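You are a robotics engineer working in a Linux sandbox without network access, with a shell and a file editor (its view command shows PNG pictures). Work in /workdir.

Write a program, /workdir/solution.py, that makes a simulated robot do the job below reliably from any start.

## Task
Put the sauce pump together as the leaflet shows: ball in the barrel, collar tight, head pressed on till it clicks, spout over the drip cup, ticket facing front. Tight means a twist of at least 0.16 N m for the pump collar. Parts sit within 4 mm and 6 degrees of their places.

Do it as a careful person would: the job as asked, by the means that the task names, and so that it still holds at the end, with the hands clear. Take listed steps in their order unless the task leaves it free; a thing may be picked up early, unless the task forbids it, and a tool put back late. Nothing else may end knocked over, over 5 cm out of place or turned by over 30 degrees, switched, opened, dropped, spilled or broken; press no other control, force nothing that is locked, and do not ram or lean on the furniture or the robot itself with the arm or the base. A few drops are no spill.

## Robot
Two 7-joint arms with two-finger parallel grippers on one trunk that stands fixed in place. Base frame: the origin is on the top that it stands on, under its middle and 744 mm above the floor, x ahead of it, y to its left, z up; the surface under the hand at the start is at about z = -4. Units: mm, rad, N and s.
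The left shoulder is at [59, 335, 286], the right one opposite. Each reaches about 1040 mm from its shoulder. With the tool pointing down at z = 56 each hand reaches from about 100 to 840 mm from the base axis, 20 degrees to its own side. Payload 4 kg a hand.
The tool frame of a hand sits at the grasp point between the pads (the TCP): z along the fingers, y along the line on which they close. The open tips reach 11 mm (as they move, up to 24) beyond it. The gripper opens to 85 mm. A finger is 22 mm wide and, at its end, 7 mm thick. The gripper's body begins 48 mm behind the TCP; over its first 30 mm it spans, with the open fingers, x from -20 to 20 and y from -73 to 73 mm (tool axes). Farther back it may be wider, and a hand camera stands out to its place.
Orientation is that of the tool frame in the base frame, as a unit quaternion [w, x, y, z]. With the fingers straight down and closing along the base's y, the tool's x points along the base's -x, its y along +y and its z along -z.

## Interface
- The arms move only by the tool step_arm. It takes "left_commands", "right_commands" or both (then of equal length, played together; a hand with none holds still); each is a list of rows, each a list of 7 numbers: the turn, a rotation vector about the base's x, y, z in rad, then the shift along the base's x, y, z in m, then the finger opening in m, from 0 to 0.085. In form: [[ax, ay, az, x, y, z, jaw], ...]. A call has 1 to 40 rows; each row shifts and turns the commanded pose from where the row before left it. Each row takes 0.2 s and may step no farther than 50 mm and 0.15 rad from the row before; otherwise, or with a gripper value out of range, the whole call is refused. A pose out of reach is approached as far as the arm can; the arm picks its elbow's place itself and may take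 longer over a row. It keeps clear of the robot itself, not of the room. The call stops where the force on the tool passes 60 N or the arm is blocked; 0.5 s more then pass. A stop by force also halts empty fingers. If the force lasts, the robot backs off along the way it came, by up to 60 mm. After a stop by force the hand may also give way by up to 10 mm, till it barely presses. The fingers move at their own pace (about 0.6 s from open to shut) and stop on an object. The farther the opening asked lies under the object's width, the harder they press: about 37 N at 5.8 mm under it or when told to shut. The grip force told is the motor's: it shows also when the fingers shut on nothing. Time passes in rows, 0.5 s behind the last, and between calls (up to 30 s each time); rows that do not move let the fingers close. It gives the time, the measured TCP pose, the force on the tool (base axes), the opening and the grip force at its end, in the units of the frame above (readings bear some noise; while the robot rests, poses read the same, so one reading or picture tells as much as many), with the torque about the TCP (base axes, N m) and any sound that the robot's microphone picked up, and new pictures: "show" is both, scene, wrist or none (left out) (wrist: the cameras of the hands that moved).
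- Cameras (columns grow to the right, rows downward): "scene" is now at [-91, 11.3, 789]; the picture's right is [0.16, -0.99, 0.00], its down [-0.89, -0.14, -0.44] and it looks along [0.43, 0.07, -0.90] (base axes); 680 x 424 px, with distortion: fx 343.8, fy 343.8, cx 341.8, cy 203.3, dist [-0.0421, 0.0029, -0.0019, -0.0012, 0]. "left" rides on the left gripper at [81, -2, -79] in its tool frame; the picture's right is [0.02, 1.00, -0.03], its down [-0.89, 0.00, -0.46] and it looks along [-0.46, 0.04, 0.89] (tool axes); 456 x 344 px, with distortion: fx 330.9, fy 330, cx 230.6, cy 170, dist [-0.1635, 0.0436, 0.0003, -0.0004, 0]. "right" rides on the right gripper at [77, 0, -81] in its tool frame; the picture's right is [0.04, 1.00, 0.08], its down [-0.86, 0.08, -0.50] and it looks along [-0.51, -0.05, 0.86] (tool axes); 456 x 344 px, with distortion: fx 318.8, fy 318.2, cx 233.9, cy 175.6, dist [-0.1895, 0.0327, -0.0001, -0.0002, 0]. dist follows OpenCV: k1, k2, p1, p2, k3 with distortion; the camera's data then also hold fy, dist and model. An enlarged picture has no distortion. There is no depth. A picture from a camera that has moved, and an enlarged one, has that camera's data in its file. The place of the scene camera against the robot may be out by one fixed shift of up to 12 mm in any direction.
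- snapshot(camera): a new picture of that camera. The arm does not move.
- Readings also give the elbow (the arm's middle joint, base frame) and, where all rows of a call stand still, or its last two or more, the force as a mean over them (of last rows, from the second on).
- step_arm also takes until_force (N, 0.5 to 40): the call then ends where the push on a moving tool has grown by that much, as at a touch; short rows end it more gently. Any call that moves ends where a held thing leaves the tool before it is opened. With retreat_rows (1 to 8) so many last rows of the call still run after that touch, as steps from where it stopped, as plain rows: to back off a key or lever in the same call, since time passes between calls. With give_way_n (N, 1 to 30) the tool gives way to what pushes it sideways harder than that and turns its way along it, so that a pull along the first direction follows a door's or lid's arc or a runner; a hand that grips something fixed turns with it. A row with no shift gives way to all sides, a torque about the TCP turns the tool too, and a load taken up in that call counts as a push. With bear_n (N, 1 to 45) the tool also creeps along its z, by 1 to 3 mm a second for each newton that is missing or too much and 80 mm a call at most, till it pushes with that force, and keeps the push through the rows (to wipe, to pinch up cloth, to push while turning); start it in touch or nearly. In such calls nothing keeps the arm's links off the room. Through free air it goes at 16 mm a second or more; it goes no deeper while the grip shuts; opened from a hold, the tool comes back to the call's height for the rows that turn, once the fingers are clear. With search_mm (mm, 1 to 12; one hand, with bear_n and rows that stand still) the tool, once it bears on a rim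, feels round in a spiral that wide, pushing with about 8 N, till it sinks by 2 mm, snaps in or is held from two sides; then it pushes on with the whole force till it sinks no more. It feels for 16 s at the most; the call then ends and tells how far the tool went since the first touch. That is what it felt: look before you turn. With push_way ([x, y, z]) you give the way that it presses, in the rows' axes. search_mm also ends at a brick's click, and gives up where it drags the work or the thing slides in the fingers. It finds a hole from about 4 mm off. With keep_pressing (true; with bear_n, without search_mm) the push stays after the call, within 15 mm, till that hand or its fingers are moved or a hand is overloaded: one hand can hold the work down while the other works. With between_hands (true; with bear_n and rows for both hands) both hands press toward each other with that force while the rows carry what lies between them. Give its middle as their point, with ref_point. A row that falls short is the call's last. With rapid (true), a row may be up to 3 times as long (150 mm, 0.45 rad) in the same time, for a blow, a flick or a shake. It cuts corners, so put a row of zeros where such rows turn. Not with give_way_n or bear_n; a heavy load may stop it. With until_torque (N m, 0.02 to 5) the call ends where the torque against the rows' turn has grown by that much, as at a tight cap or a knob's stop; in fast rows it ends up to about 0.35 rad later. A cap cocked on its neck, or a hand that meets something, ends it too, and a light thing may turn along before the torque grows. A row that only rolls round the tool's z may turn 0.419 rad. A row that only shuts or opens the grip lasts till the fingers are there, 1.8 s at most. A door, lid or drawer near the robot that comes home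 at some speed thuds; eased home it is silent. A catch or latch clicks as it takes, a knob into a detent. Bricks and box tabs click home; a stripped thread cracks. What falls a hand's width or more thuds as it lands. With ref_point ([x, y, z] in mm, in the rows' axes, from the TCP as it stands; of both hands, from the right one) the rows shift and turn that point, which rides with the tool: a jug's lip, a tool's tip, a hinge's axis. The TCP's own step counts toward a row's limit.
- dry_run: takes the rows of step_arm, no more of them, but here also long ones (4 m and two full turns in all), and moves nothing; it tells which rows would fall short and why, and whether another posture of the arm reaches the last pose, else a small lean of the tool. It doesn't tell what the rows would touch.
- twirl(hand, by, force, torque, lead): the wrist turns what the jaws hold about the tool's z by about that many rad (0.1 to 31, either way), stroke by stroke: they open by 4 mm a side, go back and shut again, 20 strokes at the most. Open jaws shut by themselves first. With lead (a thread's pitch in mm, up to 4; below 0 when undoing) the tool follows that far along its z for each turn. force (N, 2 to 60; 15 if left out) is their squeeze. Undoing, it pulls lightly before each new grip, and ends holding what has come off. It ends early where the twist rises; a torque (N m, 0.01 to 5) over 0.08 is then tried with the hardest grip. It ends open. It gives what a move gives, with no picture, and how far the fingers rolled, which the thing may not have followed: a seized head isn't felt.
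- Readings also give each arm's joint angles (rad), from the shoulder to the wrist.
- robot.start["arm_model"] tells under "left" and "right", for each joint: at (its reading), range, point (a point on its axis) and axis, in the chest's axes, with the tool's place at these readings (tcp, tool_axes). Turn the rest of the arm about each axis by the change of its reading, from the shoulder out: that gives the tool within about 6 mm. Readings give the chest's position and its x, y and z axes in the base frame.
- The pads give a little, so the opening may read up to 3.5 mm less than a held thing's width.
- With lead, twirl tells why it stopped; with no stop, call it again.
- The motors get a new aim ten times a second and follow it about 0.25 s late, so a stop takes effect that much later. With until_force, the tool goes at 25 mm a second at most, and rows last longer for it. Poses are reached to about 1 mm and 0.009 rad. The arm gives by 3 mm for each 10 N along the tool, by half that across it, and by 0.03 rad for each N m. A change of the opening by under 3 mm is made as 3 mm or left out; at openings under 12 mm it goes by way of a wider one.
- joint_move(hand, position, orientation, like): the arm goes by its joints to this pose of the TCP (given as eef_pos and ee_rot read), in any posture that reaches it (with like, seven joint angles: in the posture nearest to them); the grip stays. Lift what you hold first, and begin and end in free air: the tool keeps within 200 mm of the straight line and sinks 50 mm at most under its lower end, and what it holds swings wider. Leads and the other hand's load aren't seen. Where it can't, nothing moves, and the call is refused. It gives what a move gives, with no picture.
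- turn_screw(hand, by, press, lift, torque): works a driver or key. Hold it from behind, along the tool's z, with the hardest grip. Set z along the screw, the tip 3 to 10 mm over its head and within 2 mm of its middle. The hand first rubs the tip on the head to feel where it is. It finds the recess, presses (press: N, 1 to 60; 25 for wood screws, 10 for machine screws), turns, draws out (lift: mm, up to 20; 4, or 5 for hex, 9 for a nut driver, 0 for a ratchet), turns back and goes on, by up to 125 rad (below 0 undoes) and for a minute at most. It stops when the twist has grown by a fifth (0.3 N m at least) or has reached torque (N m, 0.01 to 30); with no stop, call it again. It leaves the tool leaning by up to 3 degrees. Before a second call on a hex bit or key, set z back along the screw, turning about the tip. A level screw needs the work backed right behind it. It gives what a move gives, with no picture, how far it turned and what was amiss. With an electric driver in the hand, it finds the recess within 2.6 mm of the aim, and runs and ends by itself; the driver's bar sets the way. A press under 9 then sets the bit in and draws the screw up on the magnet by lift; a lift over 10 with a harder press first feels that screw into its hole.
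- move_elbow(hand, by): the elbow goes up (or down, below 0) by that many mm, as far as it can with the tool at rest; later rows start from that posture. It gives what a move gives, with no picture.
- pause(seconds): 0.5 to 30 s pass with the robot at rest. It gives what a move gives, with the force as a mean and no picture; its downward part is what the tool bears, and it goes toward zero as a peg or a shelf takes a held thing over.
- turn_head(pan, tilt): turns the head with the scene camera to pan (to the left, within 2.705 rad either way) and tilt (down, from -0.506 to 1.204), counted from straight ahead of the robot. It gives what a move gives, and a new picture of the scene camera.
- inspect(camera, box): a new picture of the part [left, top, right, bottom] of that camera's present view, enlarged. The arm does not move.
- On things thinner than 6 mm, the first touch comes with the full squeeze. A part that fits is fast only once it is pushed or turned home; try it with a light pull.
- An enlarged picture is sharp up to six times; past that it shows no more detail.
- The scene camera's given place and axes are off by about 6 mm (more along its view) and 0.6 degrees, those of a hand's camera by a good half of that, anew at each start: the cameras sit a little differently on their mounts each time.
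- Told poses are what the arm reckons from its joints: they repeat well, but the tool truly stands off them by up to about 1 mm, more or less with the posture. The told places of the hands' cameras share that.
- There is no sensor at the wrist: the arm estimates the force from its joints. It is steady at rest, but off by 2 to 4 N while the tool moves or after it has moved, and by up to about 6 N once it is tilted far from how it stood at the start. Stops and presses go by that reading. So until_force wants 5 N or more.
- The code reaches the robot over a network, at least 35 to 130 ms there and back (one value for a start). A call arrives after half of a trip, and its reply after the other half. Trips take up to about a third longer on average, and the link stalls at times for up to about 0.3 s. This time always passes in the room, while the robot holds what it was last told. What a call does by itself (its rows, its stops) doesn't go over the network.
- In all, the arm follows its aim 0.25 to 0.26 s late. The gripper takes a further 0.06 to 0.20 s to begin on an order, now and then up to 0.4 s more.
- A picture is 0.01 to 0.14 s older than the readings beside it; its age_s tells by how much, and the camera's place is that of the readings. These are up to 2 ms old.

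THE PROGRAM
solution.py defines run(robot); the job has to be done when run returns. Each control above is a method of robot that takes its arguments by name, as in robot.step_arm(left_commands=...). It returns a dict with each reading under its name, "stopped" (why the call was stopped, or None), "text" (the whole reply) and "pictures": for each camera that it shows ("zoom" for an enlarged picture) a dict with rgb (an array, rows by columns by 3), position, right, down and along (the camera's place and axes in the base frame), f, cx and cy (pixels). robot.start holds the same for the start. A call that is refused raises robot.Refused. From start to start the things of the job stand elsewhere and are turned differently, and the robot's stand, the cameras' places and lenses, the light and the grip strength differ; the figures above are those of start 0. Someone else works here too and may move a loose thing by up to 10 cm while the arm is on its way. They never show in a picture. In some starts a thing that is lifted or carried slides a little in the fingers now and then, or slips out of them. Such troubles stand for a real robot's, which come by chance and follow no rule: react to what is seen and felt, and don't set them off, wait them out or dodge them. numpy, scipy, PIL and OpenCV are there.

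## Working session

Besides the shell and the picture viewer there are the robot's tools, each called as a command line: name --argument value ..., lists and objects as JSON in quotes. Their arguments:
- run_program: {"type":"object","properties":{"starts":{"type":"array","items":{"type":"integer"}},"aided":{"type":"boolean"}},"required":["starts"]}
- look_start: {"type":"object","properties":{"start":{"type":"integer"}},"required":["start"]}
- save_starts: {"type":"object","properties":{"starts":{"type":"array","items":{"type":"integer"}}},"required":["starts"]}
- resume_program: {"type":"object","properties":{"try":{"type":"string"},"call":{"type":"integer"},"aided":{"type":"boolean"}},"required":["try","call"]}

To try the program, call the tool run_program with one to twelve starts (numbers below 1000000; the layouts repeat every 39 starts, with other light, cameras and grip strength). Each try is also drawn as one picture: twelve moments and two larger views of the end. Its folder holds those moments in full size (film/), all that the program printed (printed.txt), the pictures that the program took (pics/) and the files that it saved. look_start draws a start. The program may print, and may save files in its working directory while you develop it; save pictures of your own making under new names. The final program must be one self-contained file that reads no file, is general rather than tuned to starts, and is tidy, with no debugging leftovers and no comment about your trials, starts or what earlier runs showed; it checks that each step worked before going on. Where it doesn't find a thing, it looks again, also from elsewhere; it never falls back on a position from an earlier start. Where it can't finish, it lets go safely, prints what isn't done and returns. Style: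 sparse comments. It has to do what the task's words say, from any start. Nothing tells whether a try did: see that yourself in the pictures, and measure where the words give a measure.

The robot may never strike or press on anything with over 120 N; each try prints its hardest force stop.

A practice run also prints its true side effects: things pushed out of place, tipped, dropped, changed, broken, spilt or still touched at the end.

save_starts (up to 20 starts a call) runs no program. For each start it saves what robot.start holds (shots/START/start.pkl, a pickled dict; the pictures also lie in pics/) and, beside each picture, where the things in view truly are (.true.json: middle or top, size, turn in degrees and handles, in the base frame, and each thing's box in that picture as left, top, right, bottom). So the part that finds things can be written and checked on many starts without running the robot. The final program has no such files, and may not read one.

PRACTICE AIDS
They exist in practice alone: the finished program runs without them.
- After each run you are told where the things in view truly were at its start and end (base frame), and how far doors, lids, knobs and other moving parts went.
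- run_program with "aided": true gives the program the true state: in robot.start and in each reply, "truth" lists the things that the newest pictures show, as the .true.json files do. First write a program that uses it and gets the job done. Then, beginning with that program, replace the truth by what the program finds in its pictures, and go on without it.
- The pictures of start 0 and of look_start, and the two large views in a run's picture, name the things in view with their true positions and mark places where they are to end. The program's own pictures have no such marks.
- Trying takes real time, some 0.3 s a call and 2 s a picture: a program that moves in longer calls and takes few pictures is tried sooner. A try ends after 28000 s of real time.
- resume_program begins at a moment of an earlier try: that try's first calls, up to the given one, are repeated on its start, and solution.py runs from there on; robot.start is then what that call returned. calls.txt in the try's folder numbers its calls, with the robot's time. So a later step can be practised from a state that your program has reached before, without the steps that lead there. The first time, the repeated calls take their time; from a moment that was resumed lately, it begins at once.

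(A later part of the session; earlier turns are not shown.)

```bash
cd /workdir && cat src/40_world*
```

```text
# ---------------------------------------------------------------- what stands on the table

CELL = 2.0
GRID = np.stack(np.meshgrid(np.arange(-160, 1000, CELL), np.arange(-800, 900, CELL), [0.0], indexing="ij"), -1)[:, :, 0]


def cells(points):
    index = np.round((points[..., :2] - GRID[0, 0, :2]) / CELL).astype(int)
    return tuple(np.clip(index, 0, np.array(GRID.shape[:2]) - 1).T)


def peaks(chart, spacing, least):
    """Grid points at the highest values of a chart, best first and some way apart."""
    skip = max(int(spacing / CELL / 5), 1)
    values, points = chart[::skip, ::skip].ravel(), GRID[::skip, ::skip].reshape(-1, 3)
    order = np.argsort(-values)[:np.sum(values > least)]
    points = points[order]
    while len(points):
        yield points[0]
        points = points[np.abs(points - points[0]).max(1) > spacing]


def distinct(finds, spacing):
    """Of some (score, body) pairs, those that have no better one near by, best first."""
    finds = sorted(finds, key=first, reverse=True)
    return [(score, body) for rank, (score, body) in enumerate(finds)
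            if all(norm(body.middle - better.middle) > spacing for _, better in finds[:rank])]


class World:
    def __init__(self):
        self.table, self.scale, self.bodies = -5.0, 1.0, {}
        self.margin = self.bare = None

    def __getitem__(self, name):
        return self.bodies[name]

    def put(self, body):
        self.bodies[body.name] = body

    def join(self, name, other, at):
        """Makes one body part of another that stands upright, so that both are measured as one."""
        body = self[name]
        self.put(body.moved(upright(body.origin, body.yaw)).joined(self.bodies.pop(other), at))

    def without(self, *names):
        return [body for body in self.bodies.values() if body.name not in names]

    def chart(self, picture, paint, height, weight=1):
        pixels = picture.project(GRID + EZ * (self.table + height))
        return sample(picture.paint(paint) * weight, pixels) * picture.inside(pixels)

    def map_table(self, picture):
        """Charts where the table is bare, and how far each place lies inside its edge."""
        mask = (self.chart(picture, "table", 0) > 0.5).astype(np.uint8)
        self.bare = cv2.medianBlur(mask, 5)
        mask = cv2.morphologyEx(mask, cv2.MORPH_OPEN, np.ones((21, 21)))
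        cv2.fillConvexPoly(mask, cv2.convexHull(cv2.findNonZero(mask)), 1)
        self.margin = CELL * (cv2.distanceTransform(mask, cv2.DIST_L2, 3) - cv2.distanceTransform(1 - mask, cv2.DIST_L2, 3))

    def silhouette(self, picture, votes, name, shape, yaws, give):
        """The upright box that covers the most votes in the picture, and the share that vote for it."""
        sums, corners = np.cumsum(cv2.blur(votes, (5, 5)), 1), Body(name, shape(1)).corners
        heat = cv2.blur(cv2.blur(votes[::4, ::4], (40, 40)), (20, 20))
        seed = picture.on_level(4.0 * np.array(cv2.minMaxLoc(heat)[3]), self.table + 100) - 100 * EZ
        run = np.linspace(0.01, 0.99, 50)[:, None, None]

        def placed(values):
            sizes = 1 + np.sin(values[3:]) * (0.1, give)
            return upright(seed + 60 * np.r_[values[:2], 0], values[2] / 2), *sizes

        def covered(values):
            at, scale, stretch = placed(values)
            pixels = picture.project(apply(at, corners * scale * (1, 1, stretch)))
            hull = cv2.convexHull(pixels.astype(np.float32))[:, 0]
            sides = np.roll(hull, -1, 0) - hull
            return sample(sums, hull + run * sides).mean(0) @ sides[:, 1], cv2.contourArea(hull)

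        def climb(start):
            options = dict(initial_simplex=start + 0.6 * np.eye(6, 5), xatol=0.02, fatol=50)
            return minimize(lambda values: -covered(values)[0], start, method="Nelder-Mead", options=options)

        best = climb(min((climb(np.array([0, 0, 2 * yaw, 0, 0])) for yaw in yaws), key=lambda r: r.fun).x).x
        at, scale, stretch = placed(best)
        return Body(name, shape(stretch), at, scale), np.divide(*covered(best))

    def find_obstacles(self, picture):
        """Finds the cartons and the leaflet."""
        paper, brown, table = (picture.paint(paint) for paint in ("paper", "brown", "table"))
        shown, over_table = np.pad(np.ones_like(paper)[4:-4, 4:-4], 4), np.zeros_like(paper)
        for body in picture.robot + [self["stand"]]:
            picture.blank(shown, body, 4)
        rim = picture.project(GRID[np.abs(self.margin - 4) < 2] + EZ * self.table)
        cv2.fillConvexPoly(over_table, cv2.convexHull(rim.astype(np.int32)), 1)
        votes = shown * (paper * over_table - table - brown)
        votes[int(picture.project(self["stand"].point((-120, 0, 0)))[1]):] = 0
        self.put(self.silhouette(picture, votes, "leaflet", leaflet_shape, self["stand"].yaw + np.r_[-0.2, 0.2], 0)[0])
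        self.put(Body("leaflet foot", LEAFLET_FOOT, self["leaflet"].at, self["leaflet"].scale))
        picture.blank(shown, self["leaflet"])
        votes = brown - shown * (paper + table)
        for number in range(3):
            carton, share = self.silhouette(picture, votes, f"carton {number}", carton_shape, np.arange(6) * PI / 6, 0.18)
            picture.blank(votes, carton, 8)
            if share > 0.2:
                self.put(carton.moved(carton.at, 1.06 * carton.scale))

    def gap_under(self, body):
        """How far a body's foot is above what lies under its middle."""
        drop = ray_lengths(self.without(body.name), body.middle, -EZ[None])[0]
        return body.foot - max(body.middle[2] - drop, self.table)

    def free_spots(self, radius):
        """Bare places on the table, first those that are roomy and near to both arms."""
        bare = self.bare.copy()
        for body in self.without():
            bare[cells(body.cloud)] = 0
        room = CELL * cv2.distanceTransform(bare, cv2.DIST_L2, 3)
        awkward = norm(GRID - (350, 0, 0)) + 2 * np.maximum(220 - GRID[..., 0], 0)
        merit = (room > radius) * (2000 + 3 * np.minimum(room, radius + 50) - awkward)
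        return [spot + EZ * self.table for spot in itertools.islice(peaks(merit, 70, 0), 10)]

    def way_out(self, body, fixtures):
        """A level shift that takes a body away from the things round it."""
        points = np.vstack([other.cloud for other in self.without(body.name) + fixtures])
        points, way = points[points[:, 2] > body.foot + 2], np.zeros(3)
        for _ in range(50):
            way = max([way, *(way + 2 * circle(16))], key=lambda shift: body.clearance(points - shift, 30 + body.reach))
        return way

    def overlaps(self, body, others):
        points = body.skin(max(body.reach / 6, 4))
        points += unit(body.middle - points) * min(0.25 * body.reach, 12)
        return any(np.mean(other.distance(points[points[:, 2] > self.table + 7]) < 0) > 0.1 for other in others
                   if norm(other.middle - body.middle) < other.reach + body.reach)

    def spots(self, picture, name, height):
        """Points at a height over the table where the picture shows a thing's paint, best first."""
        looks, unexplained = LOOKS[name], np.ones(picture.size[::-1], np.float32)
        for body in picture.screens:
            if looks.radius > 10 or body.name not in ("stand", "board"):
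                picture.blank(unexplained, body)
        chart = self.chart(picture, looks.paint, height, 0.5 + unexplained / 2) * (self.margin > 0)
        chart = cv2.GaussianBlur(chart, (0, 0), 0.6 * looks.radius / CELL)
        if name == "stand":
            chart = ramp(chart, 0.6, 0.9) * cv2.blur(self.chart(picture, "table", 0), (181, 181))
        spots = np.array(list(itertools.islice(peaks(chart, looks.span, 0.2), 600))).reshape(-1, 3)
        spots = spots + EZ * (self.table + height)
        return spots[in_sight(spots, picture.eye, picture.screens, 25)]

    def matches(self, picture, name, lying, floor=2.0):
        """Likely poses of a thing that lies in a given way, as (score, body), best first."""
        looks, body = LOOKS[name], Body(name, SHAPES[name], pose(R=turn(lying)), self.scale)
        picture.screens = picture.robot + self.without(name)
        anchor = body.point(looks.anchor)
        symmetry = looks.symmetry if abs(body.axis[2]) > 0.99 else 1
        arc = 2 * PI * norm((body.corners - anchor)[:, :2]).max() / (2.2 * looks.step)
        yaws = np.linspace(0, 2 * PI / symmetry, int(arc / symmetry), endpoint=False) if symmetry else np.zeros(1)
        if name == "stand":
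            yaws = yaws[np.abs(wrap(yaws)) < 1.4]
        guesses = []
        for spot in self.spots(picture, name, anchor[2] - body.corners[:, 2].min() + floor)[:max(150 // len(yaws), 6)]:
            tries = [body.moved(upright(spot, yaw) @ shifted(body.at, -anchor)) for yaw in yaws]
            found = [(*picture.best_shift(b, looks.span, looks.step, True), b) for b in tries]
            shift, score, best = max(found, key=lambda entry: entry[1])
            way = picture.on_level(picture.project(spot) + shift, spot[2]) - spot
            guesses.append((score, best.moved(shifted(best.at, way))))
        results = []
        for _, body in sorted(guesses, key=first, reverse=True)[:8]:
            estimate = Estimate(body, (20, 20, 2), (0, 0, 0.2), 0.02 if name == "stand" else 0.005)
            body, = fit([picture], [estimate], 2 * looks.step, 1.3 * looks.step, looks.step / 4)
            picture.offset = np.zeros(3)
            if not self.overlaps(body, picture.others(body)):
                score = picture.score(body, looks.step / 2, True) * min(1, picture.share_seen(body) / 0.7) ** 0.5
                results.append((score, body))
        return distinct(results, 8)
```

```bash
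cd /workdir && cat src/50_robot* src/55_motion*
```

```text
# ---------------------------------------------------------------- the robot

class Trouble(Exception):
    """A step did not go as planned."""


class Missing(Trouble):
    """A thing was not found although the cameras looked everywhere."""


class Arm:
    def __init__(self, rig, side):
        self.rig, self.side, self.sign = rig, side, 1 if side == "left" else -1
        self.lens = Lens(side, rig.readings["pictures"][side])
        self.mount = inverse(self.at) @ told_pose(self.lens.data)
        self.shoulder = np.array([60.0, 330.0 * self.sign, 286.0])
        self.sweep = Body(side + " upper arm", ARM_SWEEP, on(*self.shoulder[:2]))
        self.aim, self.samples, self.jaw, self.load = self.at, 1, 85.0, None

    def reading(self, name):
        return np.array(self.rig.readings[f"{self.side}_{name}"])

    @property
    def at(self):
        rotation = Rotation.from_quat(np.roll(self.reading("ee_rot"), -1))
        return pose(self.reading("eef_pos"), rotation.as_matrix())

    @property
    def opening(self):
        return float(self.reading("opening"))

    @property
    def is_gripping(self):
        return self.opening > self.jaw + 1.2

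    @property
    def held(self):
        return self.load.moved(self.at @ self.load.at)

    def bodies(self):
        wrist, elbow = self.shoulder + self.wrist(self.at), self.reading("elbow")
        links = Body(self.side + " arm", [rod(self.shoulder, elbow, 54), rod(elbow, wrist, 48)])
        return [hand_model(self.side + " hand", self.opening).moved(self.at), links] + ([self.held] if self.load else [])

    def wrist(self, T):
        return T[:3, 3] - WRIST_TO_TCP * T[:3, 2] - self.shoulder

    def posture(self, T):
        """The wrist's azimuth, radius and height, the hand's roll from outward, and its tilt."""
        wrist, tilt = self.wrist(T), swing(-EZ, T[:3, 2])
        roll = wrap(heading(turn(-tilt) @ T[:3, 0]) - heading(wrist))
        return np.array([heading(wrist), norm(wrist[:2]), wrist[2], roll, *tilt[:2]])

    def pose_of(self, posture):
        azimuth, radius, height, roll, *tilt = posture
        R = turn([*tilt, 0]) @ turn(EZ * (azimuth + roll)) @ DOWN
        return pose(self.shoulder + radius * level(azimuth) + height * EZ + WRIST_TO_TCP * R[:, 2], R)

    def present_posture(self):
        posture, roll = self.posture(self.aim), -self.sign * self.reading("joint angles")[6]
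        posture[3] = roll + wrap(posture[3] - roll)
        return posture

    def within_reach(self, T):
        """The nearest pose at the same height that the wrist can take."""
        wrist = self.wrist(T)
        limits = np.sqrt(np.maximum(np.square(REACH) - wrist[2] ** 2, 200 ** 2))
        outward = level(heading(wrist))
        T = shifted(T, outward * (np.clip(norm(wrist[:2]), *limits) - norm(wrist[:2])))
        return pose(T[:3, 3], turn(np.cross(outward, EZ) * max(self.bend(T) - BEND, 0)) @ T[:3, :3])

    def bend(self, T):
        """The angle between forearm and tool, with the elbow up."""
        wrist = self.wrist(T)
        span = norm(wrist)
        pitch = np.arcsin(wrist[2] / span) - np.arccos((FOREARM ** 2 + span ** 2 - UPPER_ARM ** 2) / (2 * FOREARM * span))
        return np.arccos((np.cos(pitch) * level(heading(wrist)) + np.sin(pitch) * EZ) @ T[:3, 2])

    def reaches(self, T):
        wrist = self.wrist(T)
        return REACH[0] < norm(wrist) < REACH[1] and norm(wrist[:2]) > 200 and 0.15 < self.bend(T) < BEND

    def gaze(self, target, distance, roll, slant):
        """The tool pose that aims the camera at a point, rolled from outward and slanted from straight down."""
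        R = turn(EZ * (heading(target - self.shoulder) + roll)) @ turn(EY * slant) @ DOWN
        R = R @ turn(swing(self.mount[:3, 2], EZ))
        camera = pose(R=R) @ self.mount @ self.lens.fix
        return pose(target - camera[:3, 3] - distance * camera[:3, 2], R)

    def rows(self, poses, stride, twist=0.14):
        rows = []
        for a, b in zip([self.aim] + list(poses), poses):
            rotation, shift = rotvec_of(b[:3, :3] @ a[:3, :3].T), b[:3, 3] - a[:3, 3]
            count = int(max(norm(shift) / stride, norm(rotation) / twist)) + 1
            rows += [np.r_[rotation / count, shift / count / 1000, self.jaw / 1000].tolist()] * count
        return rows

    def can_follow(self, poses):
        rows = self.rows(poses[::-len(poses) // 20][::-1], 1e3, 1.5)
        return "every row is in reach" in self.rig.call("dry_run", **{self.side + "_commands": rows})["text"]

    def play(self, poses, stride, rest, **options):
        rows = self.rows(poses, stride) + [[0.0] * 6 + [self.jaw / 1000]] * rest
        for k in range(0, len(rows), 40):
            reply = self.rig.call("step_arm", **{self.side + "_commands": rows[k:k + 40]}, **options)
            if reply["stopped"] or "out of reach" in reply["text"]:
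                break
        return reply

    def follow(self, poses, stride=48.0, rest=0, **options):
        """Moves through the poses and keeps track of the commanded pose."""
        start, goal = self.aim, poses[-1] if len(poses) else self.aim
        reply = self.play(poses, stride, rest, **options)
        miss = self.at[:3, 3] - goal[:3, 3]
        if "row's line" in (reply["stopped"] or ""):
            way = unit(goal[:3, 3] - start[:3, 3])
            self.aim = shifted(goal, way * (miss @ way))
        elif reply["stopped"] or "bear_n" in options or not is_near(self.at, goal, 1.8, 0.02):
            self.aim, self.samples = self.at, 1
        elif len(poses) and not options:
            self.samples = min(self.samples + 1, 8)
            self.aim = shifted(goal, miss / self.samples)
        else:
            self.aim = goal
        return reply

    def move(self, poses, stride=48.0):
        """Moves through free air."""
        if not poses:
            return
        stopped = self.follow(poses, stride, rest=1)["stopped"]
        if not stopped and not is_near(self.aim, poses[-1], 1.8, 0.02) and is_near(self.at, poses[-1], 30, 0.1):
            stopped = self.follow(poses[-1:], stride, rest=1)["stopped"]
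        if stopped or not is_near(self.at, poses[-1], 10, 0.06):
            raise Trouble(f"the {self.side} hand did not arrive ({stopped or 'out of reach'})")

    def jump(self, T):
        """Tries to go to a pose by the joints, into a posture far from their ends."""
        azimuth, _, _, roll, *_ = self.posture(T)
        with suppress(Trouble):
            self.rig.call("joint_move", hand=self.side, position=T[:3, 3].tolist(),
                          orientation=np.roll(Rotation.from_matrix(T[:3, :3]).as_quat(), 1).tolist(),
                          like=[-self.sign * azimuth, 0.4, 0, 1.3, 0, 1.4, -self.sign * roll])
        self.aim, self.samples = self.at, 1
        return is_near(self.at, T, 10, 0.06)

    def rise(self, height):
        self.move([shifted(self.aim, height * EZ)], stride=15)

    def draw_back(self, height):
        """Rises by a height along the tool's own axis."""
        self.move([self.within_reach(shifted(self.aim, height * self.aim[:3, 2] / self.aim[2, 2]))], stride=15)

    def set_jaw(self, jaw):
        self.jaw = float(jaw)
        self.follow([], rest=2)

    def lower(self, goal, force):
        """Goes to the goal or to a touch, and returns how far it stayed above the goal."""
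        self.follow([goal], stride=5, until_force=force)
        return self.at[2, 3] - goal[2, 3]

    def push(self, goal, force):
        """Pushes down to the goal, the force or a click, and returns whether it clicked.

        The arm yields sideways under load, so each small step also brings it back over the goal.
        """
        limit, clicked = self.reading("force")[2] + force, False
        for _ in range(30):
            above = (self.at - goal)[2, 3]
            if clicked or above < 0 or self.reading("force")[2] > limit:
                break
            aim = shifted(goal, EZ * (above - 1.5)) @ inverse(self.at) @ self.aim
            reply = self.play([aim], 15, 1)
            log('  push',(self.at-goal)[:3,3],self.reading("force"),(aim-goal)[:3,3],reply.get("heard"))
            self.aim = self.at if reply["stopped"] else aim
            clicked = any(sound in str(reply.get("heard")) for sound in ("snap", "click"))
        self.follow([shifted(goal, EZ * (self.at - goal)[2, 3])], rest=1)
        return clicked


class Rig:
    """The robot with its latest readings, arms and cameras."""

    def __init__(self, robot):
        self.robot, self.readings = robot, dict(robot.start)
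        self.arms = [Arm(self, "left"), Arm(self, "right")]
        self.scene = Lens("scene", robot.start["pictures"]["scene"])
        self.lenses = [self.scene] + [arm.lens for arm in self.arms]
        self.head = told_pose(self.scene.data)
        self.fixtures = [MAST] + [Body(arm.side + " base", ARM_BASE, on(*arm.shoulder[:2])) for arm in self.arms]

    def call(self, name, **arguments):
        try:
            reply = getattr(self.robot, name)(**arguments)
        except self.robot.Refused as refusal:
            raise Trouble(f"{name} was refused: {refusal}") from refusal
        self.readings.update(reply)
        return reply

    def bodies(self, besides=None):
        return self.fixtures + [body for arm in self.arms if arm is not besides for body in arm.bodies()]

    def turn_head(self, pan, tilt):
        self.head = told_pose(self.call("turn_head", pan=pan, tilt=tilt)["pictures"]["scene"])

    def viewpoint(self, lens):
        told = [arm.at @ arm.mount for arm in self.arms if arm.lens is lens] or [self.head]
        return told[0] @ lens.fix

    def enlarge(self, lens, low, high):
        box = np.r_[np.maximum(low, 0), np.minimum(high, lens.size)].tolist()
        return self.call("inspect", camera=lens.name, box=box)["pictures"]["zoom"]

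    def close_up(self, lens, points, border):
        """A picture of some points with a border in mm, enlarged no more than is sharp."""
        at = self.viewpoint(lens)
        pixels, border = lens.pixels(at, points), border * lens.data["f"] / norm(points.mean(0) - at[:3, 3])
        half = lens.size * np.clip(np.max((np.ptp(pixels, axis=0) + 2 * border) / lens.size), 1 / 6, 1) / 2
        middle = np.clip((pixels.min(0) + pixels.max(0)) / 2, half, lens.size - half)
        return self.enlarge(lens, middle - half, middle + half)

    def mosaic(self, lens, low, high, columns, rows):
        """One picture of a box, put together from enlarged tiles."""
        size = (high - low) / (columns, rows)
        tiles = [self.enlarge(lens, low + size * cell - 2, low + size * cell + size + 2)
                 for cell in itertools.product(range(columns), range(rows))]
        return stitched(self.enlarge(lens, low, high), tiles)


# ---------------------------------------------------------------- travel

class Mover:
    """Takes the hands from place to place without touching anything."""

    ROOM, ALOFT = 22.0, 460.0
    WAYS = [EZ] + [unit(level(k * PI / 4) + slope * EZ) for slope in (1, 0) for k in range(8)]

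    def __init__(self, rig, world):
        self.rig, self.world = rig, world
        self.busy, self.failures = None, []

    def gauge(self, arm, jaw):
        """A function that tells how much room a hand and its load have at a pose."""
        points = np.vstack([body.cloud for body in self.rig.bodies(arm) + self.world.without() + [arm.sweep]])
        riders = [hand_model("hand", jaw)] + ([arm.load] if arm.load else [])

        def room(T):
            bodies = [rider.moved(T @ rider.at) for rider in riders]
            return min(min(body.clearance(points, self.ROOM), body.foot - self.world.table) for body in bodies)

        return room

    def climb(self, arm, T, jaw, top):
        """Poses from T up to a height that edge away from whatever is near."""
        room = self.gauge(arm, jaw)
        path, here = [T], room(T)
        least = min(here - 1.5, 12)
        while T[2, 3] < top and len(path) < 50:
            stride, choices = np.clip(1.4 * here, 5, 30), []
            for way in self.WAYS:
                step = arm.within_reach(shifted(T, way * stride))
                choices.append((room(step), step))
                if choices[-1][0] >= (self.ROOM if here > 4 or way is not EZ else least):
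                    break
            here, T = max(choices, key=lambda choice: choice[0] + 0.3 * choice[1][2, 3])
            if here < least:
                break
            path.append(T)
        return path

    def arc(self, arm, a, b):
        """Poses from a to b that swing round the shoulder and keep the wrist off its stop."""
        start, end, roll = arm.posture(a), arm.posture(b), arm.present_posture()[3]
        start[3] = roll + wrap(start[3] - roll)
        change = end - start
        turning = np.hypot(change[0] + change[3], norm(change[4:]))
        count = int(max(turning / 0.13, norm(b[:3, 3] - a[:3, 3]) / 38)) + 1
        poses = [arm.pose_of(start + change * k / count) for k in range(1, count + 1)]
        for T, z in zip(poses, np.linspace(a[2, 3], b[2, 3], count + 1)[1:]):
            T[2, 3] = z
        return [arm.within_reach(T) for T in poses]

    def routes(self, arm, goal, jaw, heights):
        """Ways to the goal as (up, across, down), the low and roomy ones first."""
        legs = self.climb(arm, arm.aim, arm.opening, heights[-1]), self.climb(arm, goal, jaw, heights[-1])
        room, narrow = self.gauge(arm, max(arm.opening, jaw)), []
        for height in heights:
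            if all(leg[-1][2, 3] >= height for leg in legs):
                up, down = (leg[:1 + sum(T[2, 3] < height for T in leg)] for leg in legs)
                across = self.arc(arm, up[-1], down[-1])
                width, route = min(map(room, up[-1:] + across)), (up[1:], across, down[-2::-1])
                if width >= self.ROOM:
                    yield route
                elif width >= 5:
                    narrow.append((width, route))
        yield from (route for _, route in sorted(narrow, key=first, reverse=True))

    def travel(self, arm, goal, jaw=None):
        """Takes a hand to a pose. A new opening is set on the way, where there is room for it."""
        jaw = arm.jaw if jaw is None else jaw
        if is_near(arm.aim, goal, 3, 0.03) and jaw == arm.jaw:
            return
        heights = max(arm.aim[2, 3], goal[2, 3]) + np.array([0, 15, 40, 70, 110, 150, 200, 260, 330])
        for up, across, down in itertools.islice(self.routes(arm, goal, jaw, heights), 4):
            route = up + across + down
            if arm.can_follow(route):
                if jaw != arm.jaw:
                    arm.move(up)
                    arm.set_jaw(jaw)
                    route = across + down
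                return arm.move(route)
        for up, across, down in self.routes(arm, goal, jaw, [self.ALOFT]):
            arm.move(up)
            arm.set_jaw(jaw)
            for k in 0, len(across) // 3, 2 * len(across) // 3, len(across) - 1:
                if arm.jump(across[k]) and arm.can_follow(across[k:] + down):
                    return arm.move(across[k:] + down)
        raise Trouble(f"there is no clear way for the {arm.side} hand")

    def park(self, arm):
        """Puts a hand aside, from where its camera watches the stand."""
        place = np.array([230.0, 600 * arm.sign, 350])
        out = heading(place - (self.world["stand"].origin if "stand" in self.world.bodies else (350, 0, 0)))
        self.travel(arm, pose(place, turn(level(out + PI / 2) * 0.5) @ turn(EZ * out) @ DOWN), 85.0)

    def park_all(self, besides=None):
        for arm in sorted(self.rig.arms, key=lambda arm: -abs(arm.aim[1, 3])):
            if arm is not besides:
                self.park(arm)

    def bring(self, arm, goal, jaw=None):
        """Travels with the other hand out of the way. A goal that can't be reached is avoided from then on."""
        self.park_all(besides=arm)
        self.busy = arm
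        try:
            self.travel(arm, goal, jaw)
        except Trouble:
            self.failures.append((arm, goal))
            raise

    def effort(self, arm, T):
        """How awkward a pose is for an arm."""
        roll, stretch = abs(arm.posture(T)[3]), norm(arm.wrist(T))
        if roll > 2.7 or T[2, 2] > -0.5 or not (arm.reaches(T) and arm.reaches(shifted(T, 50 * EZ))):
            return np.inf
        cost = 6 * ramp(roll, 1.5, 2.7) ** 2 + 3 * ramp(stretch, 640, 720) ** 2 + 3 * ramp(stretch, 330, 256) ** 2
        cost += 6 * ramp(T[2, 2], -0.7, -0.5)
        cost += sum(10 * ramp(np.abs(T - F)[:3, :3].max(), 0.9, 0) for other, F in self.failures
                    if other is arm and norm((T - F)[:2, 3]) < 50)
        return cost + 0.1 * roll + 0.2 * np.abs(T - arm.aim)[:3, :3].max() + 0.001 * norm((T - arm.aim)[:3, 3])

    def crowding(self, T, jaw, ignored):
        """How near a hand comes to other things at a pose or a little above, and how much they block its camera."""
        hand, bodies = hand_model("hand", jaw).moved(T), self.world.without(*ignored)
        points = np.vstack([body.cloud for body in bodies] + [body.cloud - 25 * EZ for body in bodies if body.name == "head"])
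        room = hand.clearance(points[points[:, 2] > hand.foot - 0.3], 16)
        fixed = np.vstack([body.cloud + back * T[:3, 2] for body in self.rig.fixtures for back in (0, 110)])
        room = min(room, hand.clearance(fixed) - 10)
        if room < 1.5 or hand.foot < self.world.table + 0.4:
            return np.inf
        tips = hand.point(circle(8) * 10 + EZ * fingertip(jaw))
        hidden = ~in_sight(tips, hand.point((80, 0, -80)) + 30 * EZ, bodies, 15)
        return 14 * ramp(room, 16, 1.5) ** 2 + 3 * hidden.mean()

    def best_pose(self, options, jaw, ignored=(), limit=np.inf):
        """The cheapest of some (arm, tool pose) pairs, as (cost, arm, pose)."""
        best = limit, None, None
        for effort, arm, T in sorted(((self.effort(*option), *option) for option in options), key=first):
            if effort >= best[0]:
                break
            cost = effort + self.crowding(T, jaw, ignored)
            if cost < best[0]:
                best = cost, arm, T
        return best

    def visit(self, options, jaw, ignored=(), lift=0.0):
        """Brings a hand over the best of some (arm, tool pose) pairs, and returns that pair."""
        for _ in range(4):
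            _, arm, T = self.best_pose(options, jaw, ignored)
            if arm is None:
                break
            try:
                self.bring(arm, shifted(T, lift * EZ), jaw)
                return arm, T
            except Trouble:
                options = [option for option in options if option[1] is not T]
        raise Trouble("neither hand can get there")
```

```bash
cd /workdir && cat src/60_sight* src/70_plan*
```

```text
# ---------------------------------------------------------------- looking

def read_print(pictures, ticket):
    """Turns the ticket's frame so that its print faces along minus x, with the blank margin at the foot."""
    flip, backward, inverted = pose(EZ * ticket.height, turn(EX * PI)), 0.0, 0.0
    ticket = ticket.moved(ticket.at @ flip) if ticket.axis[2] < 0 else ticket
    y, z = np.mgrid[-20:21:2, 16:41:2].reshape(2, -1)
    for picture in pictures:
        facing = unit(picture.eye - ticket.middle) @ ticket.at[:3, 0]
        face = ticket.point(np.c_[np.full(len(y), 2 * np.sign(facing)), y, z])
        pixels = picture.project(face)
        seen = picture.inside(pixels) & in_sight(face, picture.eye, picture.others(ticket))
        if abs(facing) > 0.15 and seen.sum() > 80:
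            light, top = sample(picture.image, pixels)[:, 1], seen & (z > 33)
            ink = light < 0.7 * np.percentile(light[seen], 85)
            printed = ramp(ink[seen].mean(), 0.03, 0.15)
            backward += facing * seen.mean() * (printed - 0.5)
            if top.sum() > 50:
                inverted += abs(facing) * printed * (0.5 - ramp(ink[top].mean(), 0.01, 0.08))
    return ticket.moved(ticket.at @ (flip if inverted > 0.15 else HERE) @ upright(0, PI * (backward > 0)))


def agreement(pictures, body):
    """How well the pictures show a body where it is thought to be, from 0 to 1."""
    weights, scores = weights_of(pictures, body), np.array([picture.score(body, 0.5, 0.85) for picture in pictures])
    return weights @ scores - 0.5 * np.sqrt(weights @ (scores - weights @ scores) ** 2)


def settle(pictures, guess):
    """The pose of a thing that lies near a guess and may be tilted in any way."""
    span, blur, weights = 12 + 0.4 * guess.reach, 1 + guess.reach / 25, weights_of(pictures, guess) + 0.2
    centred = pose(-guess.scale * guess.local(guess.middle))
    turns = Rotation.random(2400 // (LOOKS[guess.name].symmetry or 4), 0).as_matrix()
    tries = sorted((guess.moved(pose(guess.middle, R) @ centred) for R in turns),
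                   key=lambda body: -weights @ [picture.best_shift(body, span, blur, 0.85)[1] for picture in pictures])
    for count, span, width in (30, span, 2 * blur), (8, 2 * blur, blur):
        tries = [fit(pictures, [Estimate(body, span, 0.2, 0.001, pose(body.middle))], span, width, width / 4)[0]
                 for body in tries[:count]]
        tries.sort(key=lambda body: -weights @ [p.score(body, width / 4, 0.85) * p.share_seen(body) ** 0.5 for p in pictures])
    return tries[0]


class Sight:
    """Finds and measures things with all three cameras."""

    CLEAR, SURE, LIKELY = 0.62, 0.45, 0.27

    def __init__(self, rig, world, mover):
        self.rig, self.world, self.mover = rig, world, mover

    def survey(self):
        self.mover.park_all()
        lens = self.rig.scene
        corners = lens.pixels(self.rig.head, np.array([(x, y, z) for x, z in ((-90, 0), (780, 280)) for y in both(680)]))
        data = self.rig.mosaic(lens, np.maximum(corners.min(0), 0), np.minimum(corners.max(0), lens.size), 3, 4)
        overview = Picture(data, lens, self.rig.bodies())
        self.world.map_table(overview)
        return overview

    def view(self, bodies, arm=None, border=10.0, lenses=None):
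        """Close-ups of some bodies from each camera that sees them. The given arm's camera is trusted most."""
        names, robot = [body.name for body in bodies], self.rig.bodies()
        screens = [body for body in robot + self.world.without() if body.name not in names]
        points, pictures = np.vstack([thinned(body.cloud, 200) for body in bodies]), []
        for lens in lenses or self.rig.lenses:
            at = self.rig.viewpoint(lens)
            seen = points[lens.covers(at, points) & in_sight(points, at[:3, 3], screens)]
            if len(seen) > 0.08 * len(points):
                picture = Picture(self.rig.close_up(lens, seen, border), lens, robot, names, seen.mean(0))
                picture.screens = screens + bodies
                if arm and lens is arm.lens:
                    picture.slack = 0.2
                pictures.append(picture)
        return pictures

    def measure(self, body, arm=None, span=5.0, rise=9.0):
        """The body's pose as the cameras see it now, how well they agree, and how many good views there were."""
        pictures = self.view([body], arm, span + 6)
        if not pictures:
            return body, 0.0, 0
        if body.name == "spring":
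            best = max(pictures, key=lambda picture: picture.share_seen(body) * picture.density(body.middle))
            phases = [body.moved(body.at @ upright(0, k * PI / 3)) for k in range(6)]
            body = max(phases, key=lambda phase: best.best_shift(phase, span, 0.4)[1])
        gap, frame = self.world.gap_under(body), pose(pictures[0].focus)
        rests = abs(gap) < 2.4 and body.foot < self.world.table + 15
        body, rise = body.moved(shifted(body.at, -gap * rests * EZ)), 0 if rests else rise
        spin = 0.0 if is_upright(body) and not LOOKS[body.name].symmetry else 0.15
        sway, twist = spin * EZ, (0, 0, 0) if body.name == "ball" else (0.02, 0.02, 0.1)
        if body.name == "ticket" and is_upright(body):
            frame, sway, twist = upright(body.origin, body.yaw), 0.2 * EY, (0.02, 0.06, 0.05)
        body = best_place(pictures, body, frame, (span, span, rise), sway)
        estimate = Estimate(body, (2, 2, 2 if rise else 0.3), twist, 0.01, frame)
        body = fit(pictures, [estimate], 1.0, 1.2)[0].resized(self.world.scale, pictures[0].focus)
        if body.name == "ticket":
            body = read_print(pictures, body)
        elif not LOOKS[body.name].symmetry and abs(body.axis[2]) < 0.9:
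            body = body.moved(body.at @ upright(0, heading(-body.at[2, :3])))
        score = agreement(pictures, body) * (body.foot > self.world.table - 4)
        return body, score, sum(picture.share_seen(body) > 0.4 for picture in pictures)

    def measure_held(self, arm, parent):
        """Measures how a part sits in the fingers, together with the thing that is to take it."""
        frame = arm.at @ on(0, 0, fingertip(arm.opening) - 8)
        others, turns = [self.world[parent]] if parent else [], arm.load.name != "ball"
        best, found = self.LIKELY, None
        for span, twist in ((11, 0.35), (22, 1.3)):
            pictures = self.view([arm.held] + others, arm, 40 * twist)
            others = [best_place(pictures, body, HERE, (5, 5, 0), 0 * EZ) for body in others]
            held = best_place(pictures, arm.held, frame, (span, 0, span), EY * twist * turns, span / 9)
            estimates = [Estimate(held, (2, 0.4, 2), np.multiply((0.01, 0.03, 0.02), turns), 0.002, frame)]
            estimates += [Estimate(body, (1, 1, 0.3), (0.003, 0.003, 0.01), 0.001, pose(body.middle)) for body in others]
            bodies = fit(pictures, estimates, span / 11, span / 9)
            if held.name == "ticket":
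                bodies[0] = read_print(pictures, bodies[0])
            score = agreement(pictures, bodies[0])
            if score > best:
                best, found = score + 0.08, bodies
            if score > self.SURE:
                break
        if not found:
            raise Trouble(f"the {arm.load.name} is not seen in the fingers")
        arm.load = found[0].moved(inverse(arm.at) @ found[0].at)
        for body in found[1:]:
            self.world.put(body)

    def point_camera(self, target, distance, slant, screens=()):
        rolls = np.linspace(-2.4, 2.4, 9)
        options = [(arm, arm.gaze(target, distance, roll, slant)) for arm in self.rig.arms for roll in rolls]
        clear = [(arm, T) for arm, T in options if in_sight(target[None], (T @ arm.mount)[:3, 3], screens)[0]]
        return self.mover.visit(clear if len(clear) > 3 else options, 85.0)[0]

    def look_down_on(self, body):
        slant = 0.3 if body.name == "spring" else 0.0
        return self.measure(body, self.point_camera(body.middle, 290, slant, self.world.without(body.name)))

    def contents(self, barrel):
        """Which parts lie in the barrel. Seen from above, they show light against its dark floor."""
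        lens = self.point_camera(barrel.point((0, 0, 70)), 290, 0.0).lens
        picture = Picture(self.rig.close_up(lens, barrel.corners, 10), lens)

        def light(radii, z):
            rings = np.vstack([circle(48) * radius + EZ * z for radius in radii])
            return sample(picture.image, picture.project(barrel.point(rings))).mean(1)

        dark, zones = 0.15 * np.median(light([16], 116)), {"ball": range(2, 6), "spring": range(6, 14)}
        return [name for name, radii in zones.items() if np.mean(light(radii, 75) < dark) < 0.43]

    def update(self, body, least=LIKELY):
        """Measures a thing where it is expected. Returns whether it is there."""
        body, score, _ = self.measure(body, self.mover.busy)
        if score >= least:
            self.world.put(body)
        return score >= least

    def refresh(self, name):
        """Measures a thing again, and searches for it if it is not where it was."""
        if name in self.world.bodies:
            body, score, views = self.measure(self.world[name], self.mover.busy)
            if score < self.LIKELY or not views:
                body, score, views = self.look_down_on(self.world[name])
            if score >= self.LIKELY:
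                self.world.put(body)
                return body
        return self.search(name)

    def search(self, name):
        self.find([name], self.survey(), aslant=name != "ball")
        if name not in self.world.bodies:
            raise Missing(f"the {name} is nowhere to be seen")
        return self.world[name]

    def check(self, names):
        """Makes sure that things still lie where they lay, as far as a camera sees them."""
        moved = []
        for body in [self.world[name] for name in names if name in self.world.bodies]:
            scores = []
            for lens in self.rig.lenses:
                if not scores or max(scores) < self.LIKELY:
                    scores += [picture.best_shift(body, 3, 0.5, True)[1] for picture in self.view([body], lenses=[lens])
                               if picture.share_seen(body) > 0.7]
            if scores and max(scores) < self.LIKELY:
                moved.append(body.name)
        for name in moved:
            self.refresh(name)

    def calibrate(self, overview):
        """Corrects all cameras by the finger pads and by the stand seen from several sides."""
        score, stand = (self.world.matches(overview, "stand", 0 * EZ, 0) + [(0, None)])[0]
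        if score < self.LIKELY:
            raise Trouble("the stand is not in sight")
        self.world.put(stand)
        self.world.find_obstacles(overview)
        pictures, pads = self.view([stand], border=30), []
        for arm in self.rig.arms:
            hand = pad_model(arm.side + " hand", arm.opening, arm.at)
            pads.append(Estimate(hand, 0.1, 0.001, 0))
            for side in (1, -1):
                pad = hand.point([(x, side * y, z) for x in both(11) for y in (42, 50) for z in (-26, 11)])
                pictures.append(Picture(self.rig.close_up(arm.lens, pad, 9), arm.lens, [hand], [hand.name], pad.mean(0)))
                pictures[-1].slack = 0.05
            for distance, roll, slant in ((330, 1.6, 0.5), (480, 0.0, 0.15), (330, -1.6, 0.5)):
                with suppress(Trouble):
                    self.mover.travel(arm, arm.within_reach(arm.gaze(stand.middle, distance, roll * arm.sign, slant)))
                    pictures += self.view([stand], arm, 30, [arm.lens])
            self.mover.park(arm)
        for span, width in ((24, 3.0), (3, 1.0)):
            estimate = Estimate(stand, 20, (0.002, 0.002, 0.1), 0.03)
            stand = fit(pictures, [estimate] + pads, span, width, lenses=self.rig.lenses)[0]
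        if agreement([p for p in pictures if p.shows(stand)], stand) < self.LIKELY:
            raise Trouble("the cameras do not agree on the stand")
        self.world.put(stand.moved(upright(stand.origin, stand.yaw)))
        self.world.table, self.world.scale = stand.origin[2], stand.scale
        self.world.map_table(overview)
        self.world.find_obstacles(overview)

    def hand_views(self):
        """Pictures from the hands into the well and all over the table."""
        well = self.world["stand"].origin
        places = [well] + [np.array([x, y * side, 0]) for x, y in ((160, 480), (400, 330), (130, 130)) for side in (1, -1)]
        for place in places:
            with suppress(Trouble):
                lens = self.point_camera(place, 430, 0.1 if place is well else 0.35).lens
                yield Picture(self.rig.mosaic(lens, np.zeros(2), 1.0 * lens.size, 2, 2), lens, self.rig.bodies())

    def verify(self, guess, least):
        """Measures a thing where it may be, from near by if in doubt. Returns the score and the body."""
        body, score, views = self.measure(guess)
        if score > max(least, self.LIKELY) and (views < 2 or score < self.SURE):
            with suppress(Trouble):
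                body, score, views = self.look_down_on(body)
        return score * (views > 0), body

    def recognise(self, picture, name, aslant):
        """Looks for a thing in a picture, upright first, and checks the likely places from all sides."""
        best, places, enough = (0.0, None), [], self.CLEAR if aslant else self.SURE
        for lying in [0 * EZ] + LOOKS[name].lying:
            matches = self.world.matches(picture, name, lying) if best[0] < enough else []
            places += matches
            for score, guess in matches[:3]:
                if score > max(0.17, 0.55 * matches[0][0]):
                    best = max(best, self.verify(guess, best[0]), key=first)
        places += [best] if best[0] > self.LIKELY else []
        for score, guess in distinct(places, 50)[:2] if aslant else ():
            if best[0] < enough and score > 0.1:
                pictures = self.view([guess], None, 15 + 0.6 * guess.reach)
                score, body = self.verify(settle(pictures, guess), best[0]) if pictures else best
                best, enough = (score, body) if score > best[0] + 0.05 else best, self.SURE
        return best

    def find(self, names, overview, aslant=False):
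        """Searches for things anew, till it is sure of each or has looked everywhere."""
        doubtful = {name: (self.LIKELY + 0.05, None) for name in names}
        for name in names:
            self.world.bodies.pop(name, None)
        for picture in itertools.chain([overview], self.hand_views()):
            for name in list(doubtful):
                score, body = self.recognise(picture, name, aslant)
                if score > self.SURE:
                    self.world.put(body)
                    del doubtful[name]
                elif score > doubtful[name][0]:
                    doubtful[name] = score, body
            if not doubtful:
                break
        for _, body in doubtful.values():
            if body:
                self.world.put(body)


# ---------------------------------------------------------------- choosing a hand and a grip

# Where a part is held: the point between the pads, the closing direction, the width there,
# how far along the part the fingertips go, and a cost for holds that are meant for tight places.
Hold = namedtuple("Hold", "point across width floor cost", defaults=[0.0])
HOLDS = {
    "pot": [Hold((0, 48.4, 92), EY, 3, 80), Hold((0, -48.4, 92), EY, 3, 80, 1)],
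    "lid": [Hold((0, 0, 20), level(k * PI / 8), 39.9, 11, 0.1 * k) for k in range(4)] + [Hold((0, 44.5, 1.5), EY, 3, 5)],
    "barrel": [Hold((0, 0, 124), EY, 30, 118), Hold((0, 0, 85), EY, 30, 60, 10)],
    "ball": [Hold((0, 0, 6.65), EY, 13.3, 3)],
    "spring": [Hold((0, 0, 30), EY, 20.8, 22), Hold((0, 0, 20), EY, 20.8, 9, 10)],
    "plunger": [Hold((0, 0, 46), EY, 11.5, 32), Hold((0, 0, 53), EY, 11.5, 46, 4), Hold((0, 0, 28), EY, 11.5, 15, 10),
                Hold((0, 0, 63), EY, 8.5, 57.5, 10)],
    "collar": [Hold((0, 0, 24), EY, 50.4, 17), Hold((0, 0, 29), EY, 50.4, 26.5, 6), Hold((0, 0, 12), EY, 50.4, 3, 6)],
    "head": [Hold((0, 0, 17), EY, 32.5, 8), Hold((-94.3, 0, 5), EX, 8.4, 7.5), Hold((-30, 0, 16.5), EZ, 8.4, -20, 60)],
    "cup": [Hold((0, 0, 22), EY, 51.5, 11), Hold((0, 0, 8), EY, 46, 14)],
    "ticket": [Hold((0, 0, 37), EX, 3.6, 28), Hold((0, 0, 38), EY, 52.2, 16, 10)],
}
SLENDER = "barrel", "ball", "spring", "plunger", "ticket"
PAD, LEAN = 11.0, 0.96
TILTS = [sign * tilt for tilt in (0, 0.21, 0.42, 0.63, 0.8, LEAN) for sign in (1, -1)][1:]

Grip = namedtuple("Grip", "cost tool width jaw")
Plan = namedtuple("Plan", "cost arm grip pick")


def is_upright(body):
    return body.axis[2] > 0.9


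def symmetry_of(name):
    return 1 if name == "ticket" else LOOKS[name].symmetry


def spins(at, symmetry):
    count = symmetry or 24
    return [at @ upright(0, 2 * PI * k / count) for k in range(count)]


def nearest_spin(at, like, symmetry):
    """A pose turned about its own axis, within a symmetry, to come nearest to another."""
    R = at[:3, :3].T @ like[:3, :3]
    angle = np.arctan2(R[1, 0] - R[0, 1], R[0, 0] + R[1, 1])
    return at @ upright(0, angle - wrap(angle, 2 * PI / symmetry) if symmetry else angle)


def pad_spots(limits, width):
    """Good points between the pads to hold a part at, each with a cost.

    No pad's corner passes the limits, which are (way in the tool's axes, distance from the point).
    """
    x, depth = np.mgrid[-10:10.1:0.5, 0.5:14.1:0.25]
    fits = np.all([PAD * abs(way[0]) - x * way[0] + depth * way[2] < limit + 0.01 for way, limit in limits], 0)
    x, depth = x[:, 0], np.where(fits, depth, 0.01).max(1)
    risk = 1 / depth + 1 / (PAD - np.abs(x))
    best = risk.argmin()
    return [(np.array([x[k], 0, fingertip(width) - depth[k]]), 2 * risk[k] + abs(x[k] - x[best]))
            for k in best + np.array([0, -8, 8, -15, 15]) if 0 <= k < len(x) and risk[k] < min(risk[best] + 0.25, 2.5)]


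def grips_on(body):
    """The ways to hold a body as it lies, with the tool's pose in the body's frame, plainest first."""
    down, grips = -EZ if is_upright(body) else -body.at[2, :3], []
    for hold, side, tilt in itertools.product(HOLDS[body.name], (1, -1), TILTS):
        point, width, y = np.multiply(hold.point, body.scale), hold.width * body.scale, side * hold.across
        height = body.point(hold.point)[2] - body.foot
        to_floor = hold.floor * body.scale - point[2]
        limits = [(EZ * np.sign(to_floor), abs(to_floor)), (down, height - min(0.2 * height, 2))]
        if abs(down @ y) < 0.45 and (to_floor < 0 or down[2] > -0.5):
            y = unit(y - down * (down @ y)) if abs(down @ y) < 0.16 else y
            z = turn(y * tilt) @ unit(down - y * (down @ y))
            R = np.column_stack([np.cross(y, z), y, z])
            for (spot, risk), gap in itertools.product(pad_spots([(way @ R, limit) for way, limit in limits], width), (7, 3)):
                cost = hold.cost + risk + 10 * tilt ** 2 + 2 * abs(tilt) + 0.5 * (7 - gap)
                grips.append(Grip(cost, pose(point - R @ spot, R), width, max(width + 2 * gap, 12.5)))
    return sorted(grips, key=lambda grip: grip.cost)


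def righted(load):
    """The turn of a held body when the hand leans as far as it can toward setting it upright."""
    R = DOWN @ load.at[:3, :3]
    lean = swing(R[:, 2], EZ)
    return turn(unit(lean) * min(norm(lean), LEAN)) @ R


def plan_transfer(mover, body, seat):
    """The best way to take a body to a seat or, with no seat, to take it so that it can be set down better."""
    best = Plan(np.inf, None, None, None)
    stances = spins(body.at, symmetry_of(body.name) if abs(body.axis[2]) > 0.9 else 1)
    for grip, arm in itertools.product(grips_on(body), mover.rig.arms):
        cost = grip.cost
        if not seat and body.name not in SLENDER:
            cost += 60 * max(np.arccos(np.clip(-grip.tool[2, 2], -1, 1)) - LEAN - 0.3, 0)
        if cost >= best.cost or hand_model("hand", grip.jaw).moved(body.at @ grip.tool).clearance(body.cloud, 2) < 0.5:
            continue
        picking, _, pick = mover.best_pose([(arm, at @ grip.tool) for at in stances], grip.jaw, [body.name], best.cost - cost)
        placing, place = 0.0, pick
        if seat and pick is not None:
            options = seat.options(arm, grip.tool, grip.width)
            placing, _, place = mover.best_pose(options, grip.jaw, [body.name], best.cost - cost - picking)
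        if place is not None:
            best = Plan(cost + picking + placing, arm, grip, pick)
    return best if best.arm else None
```

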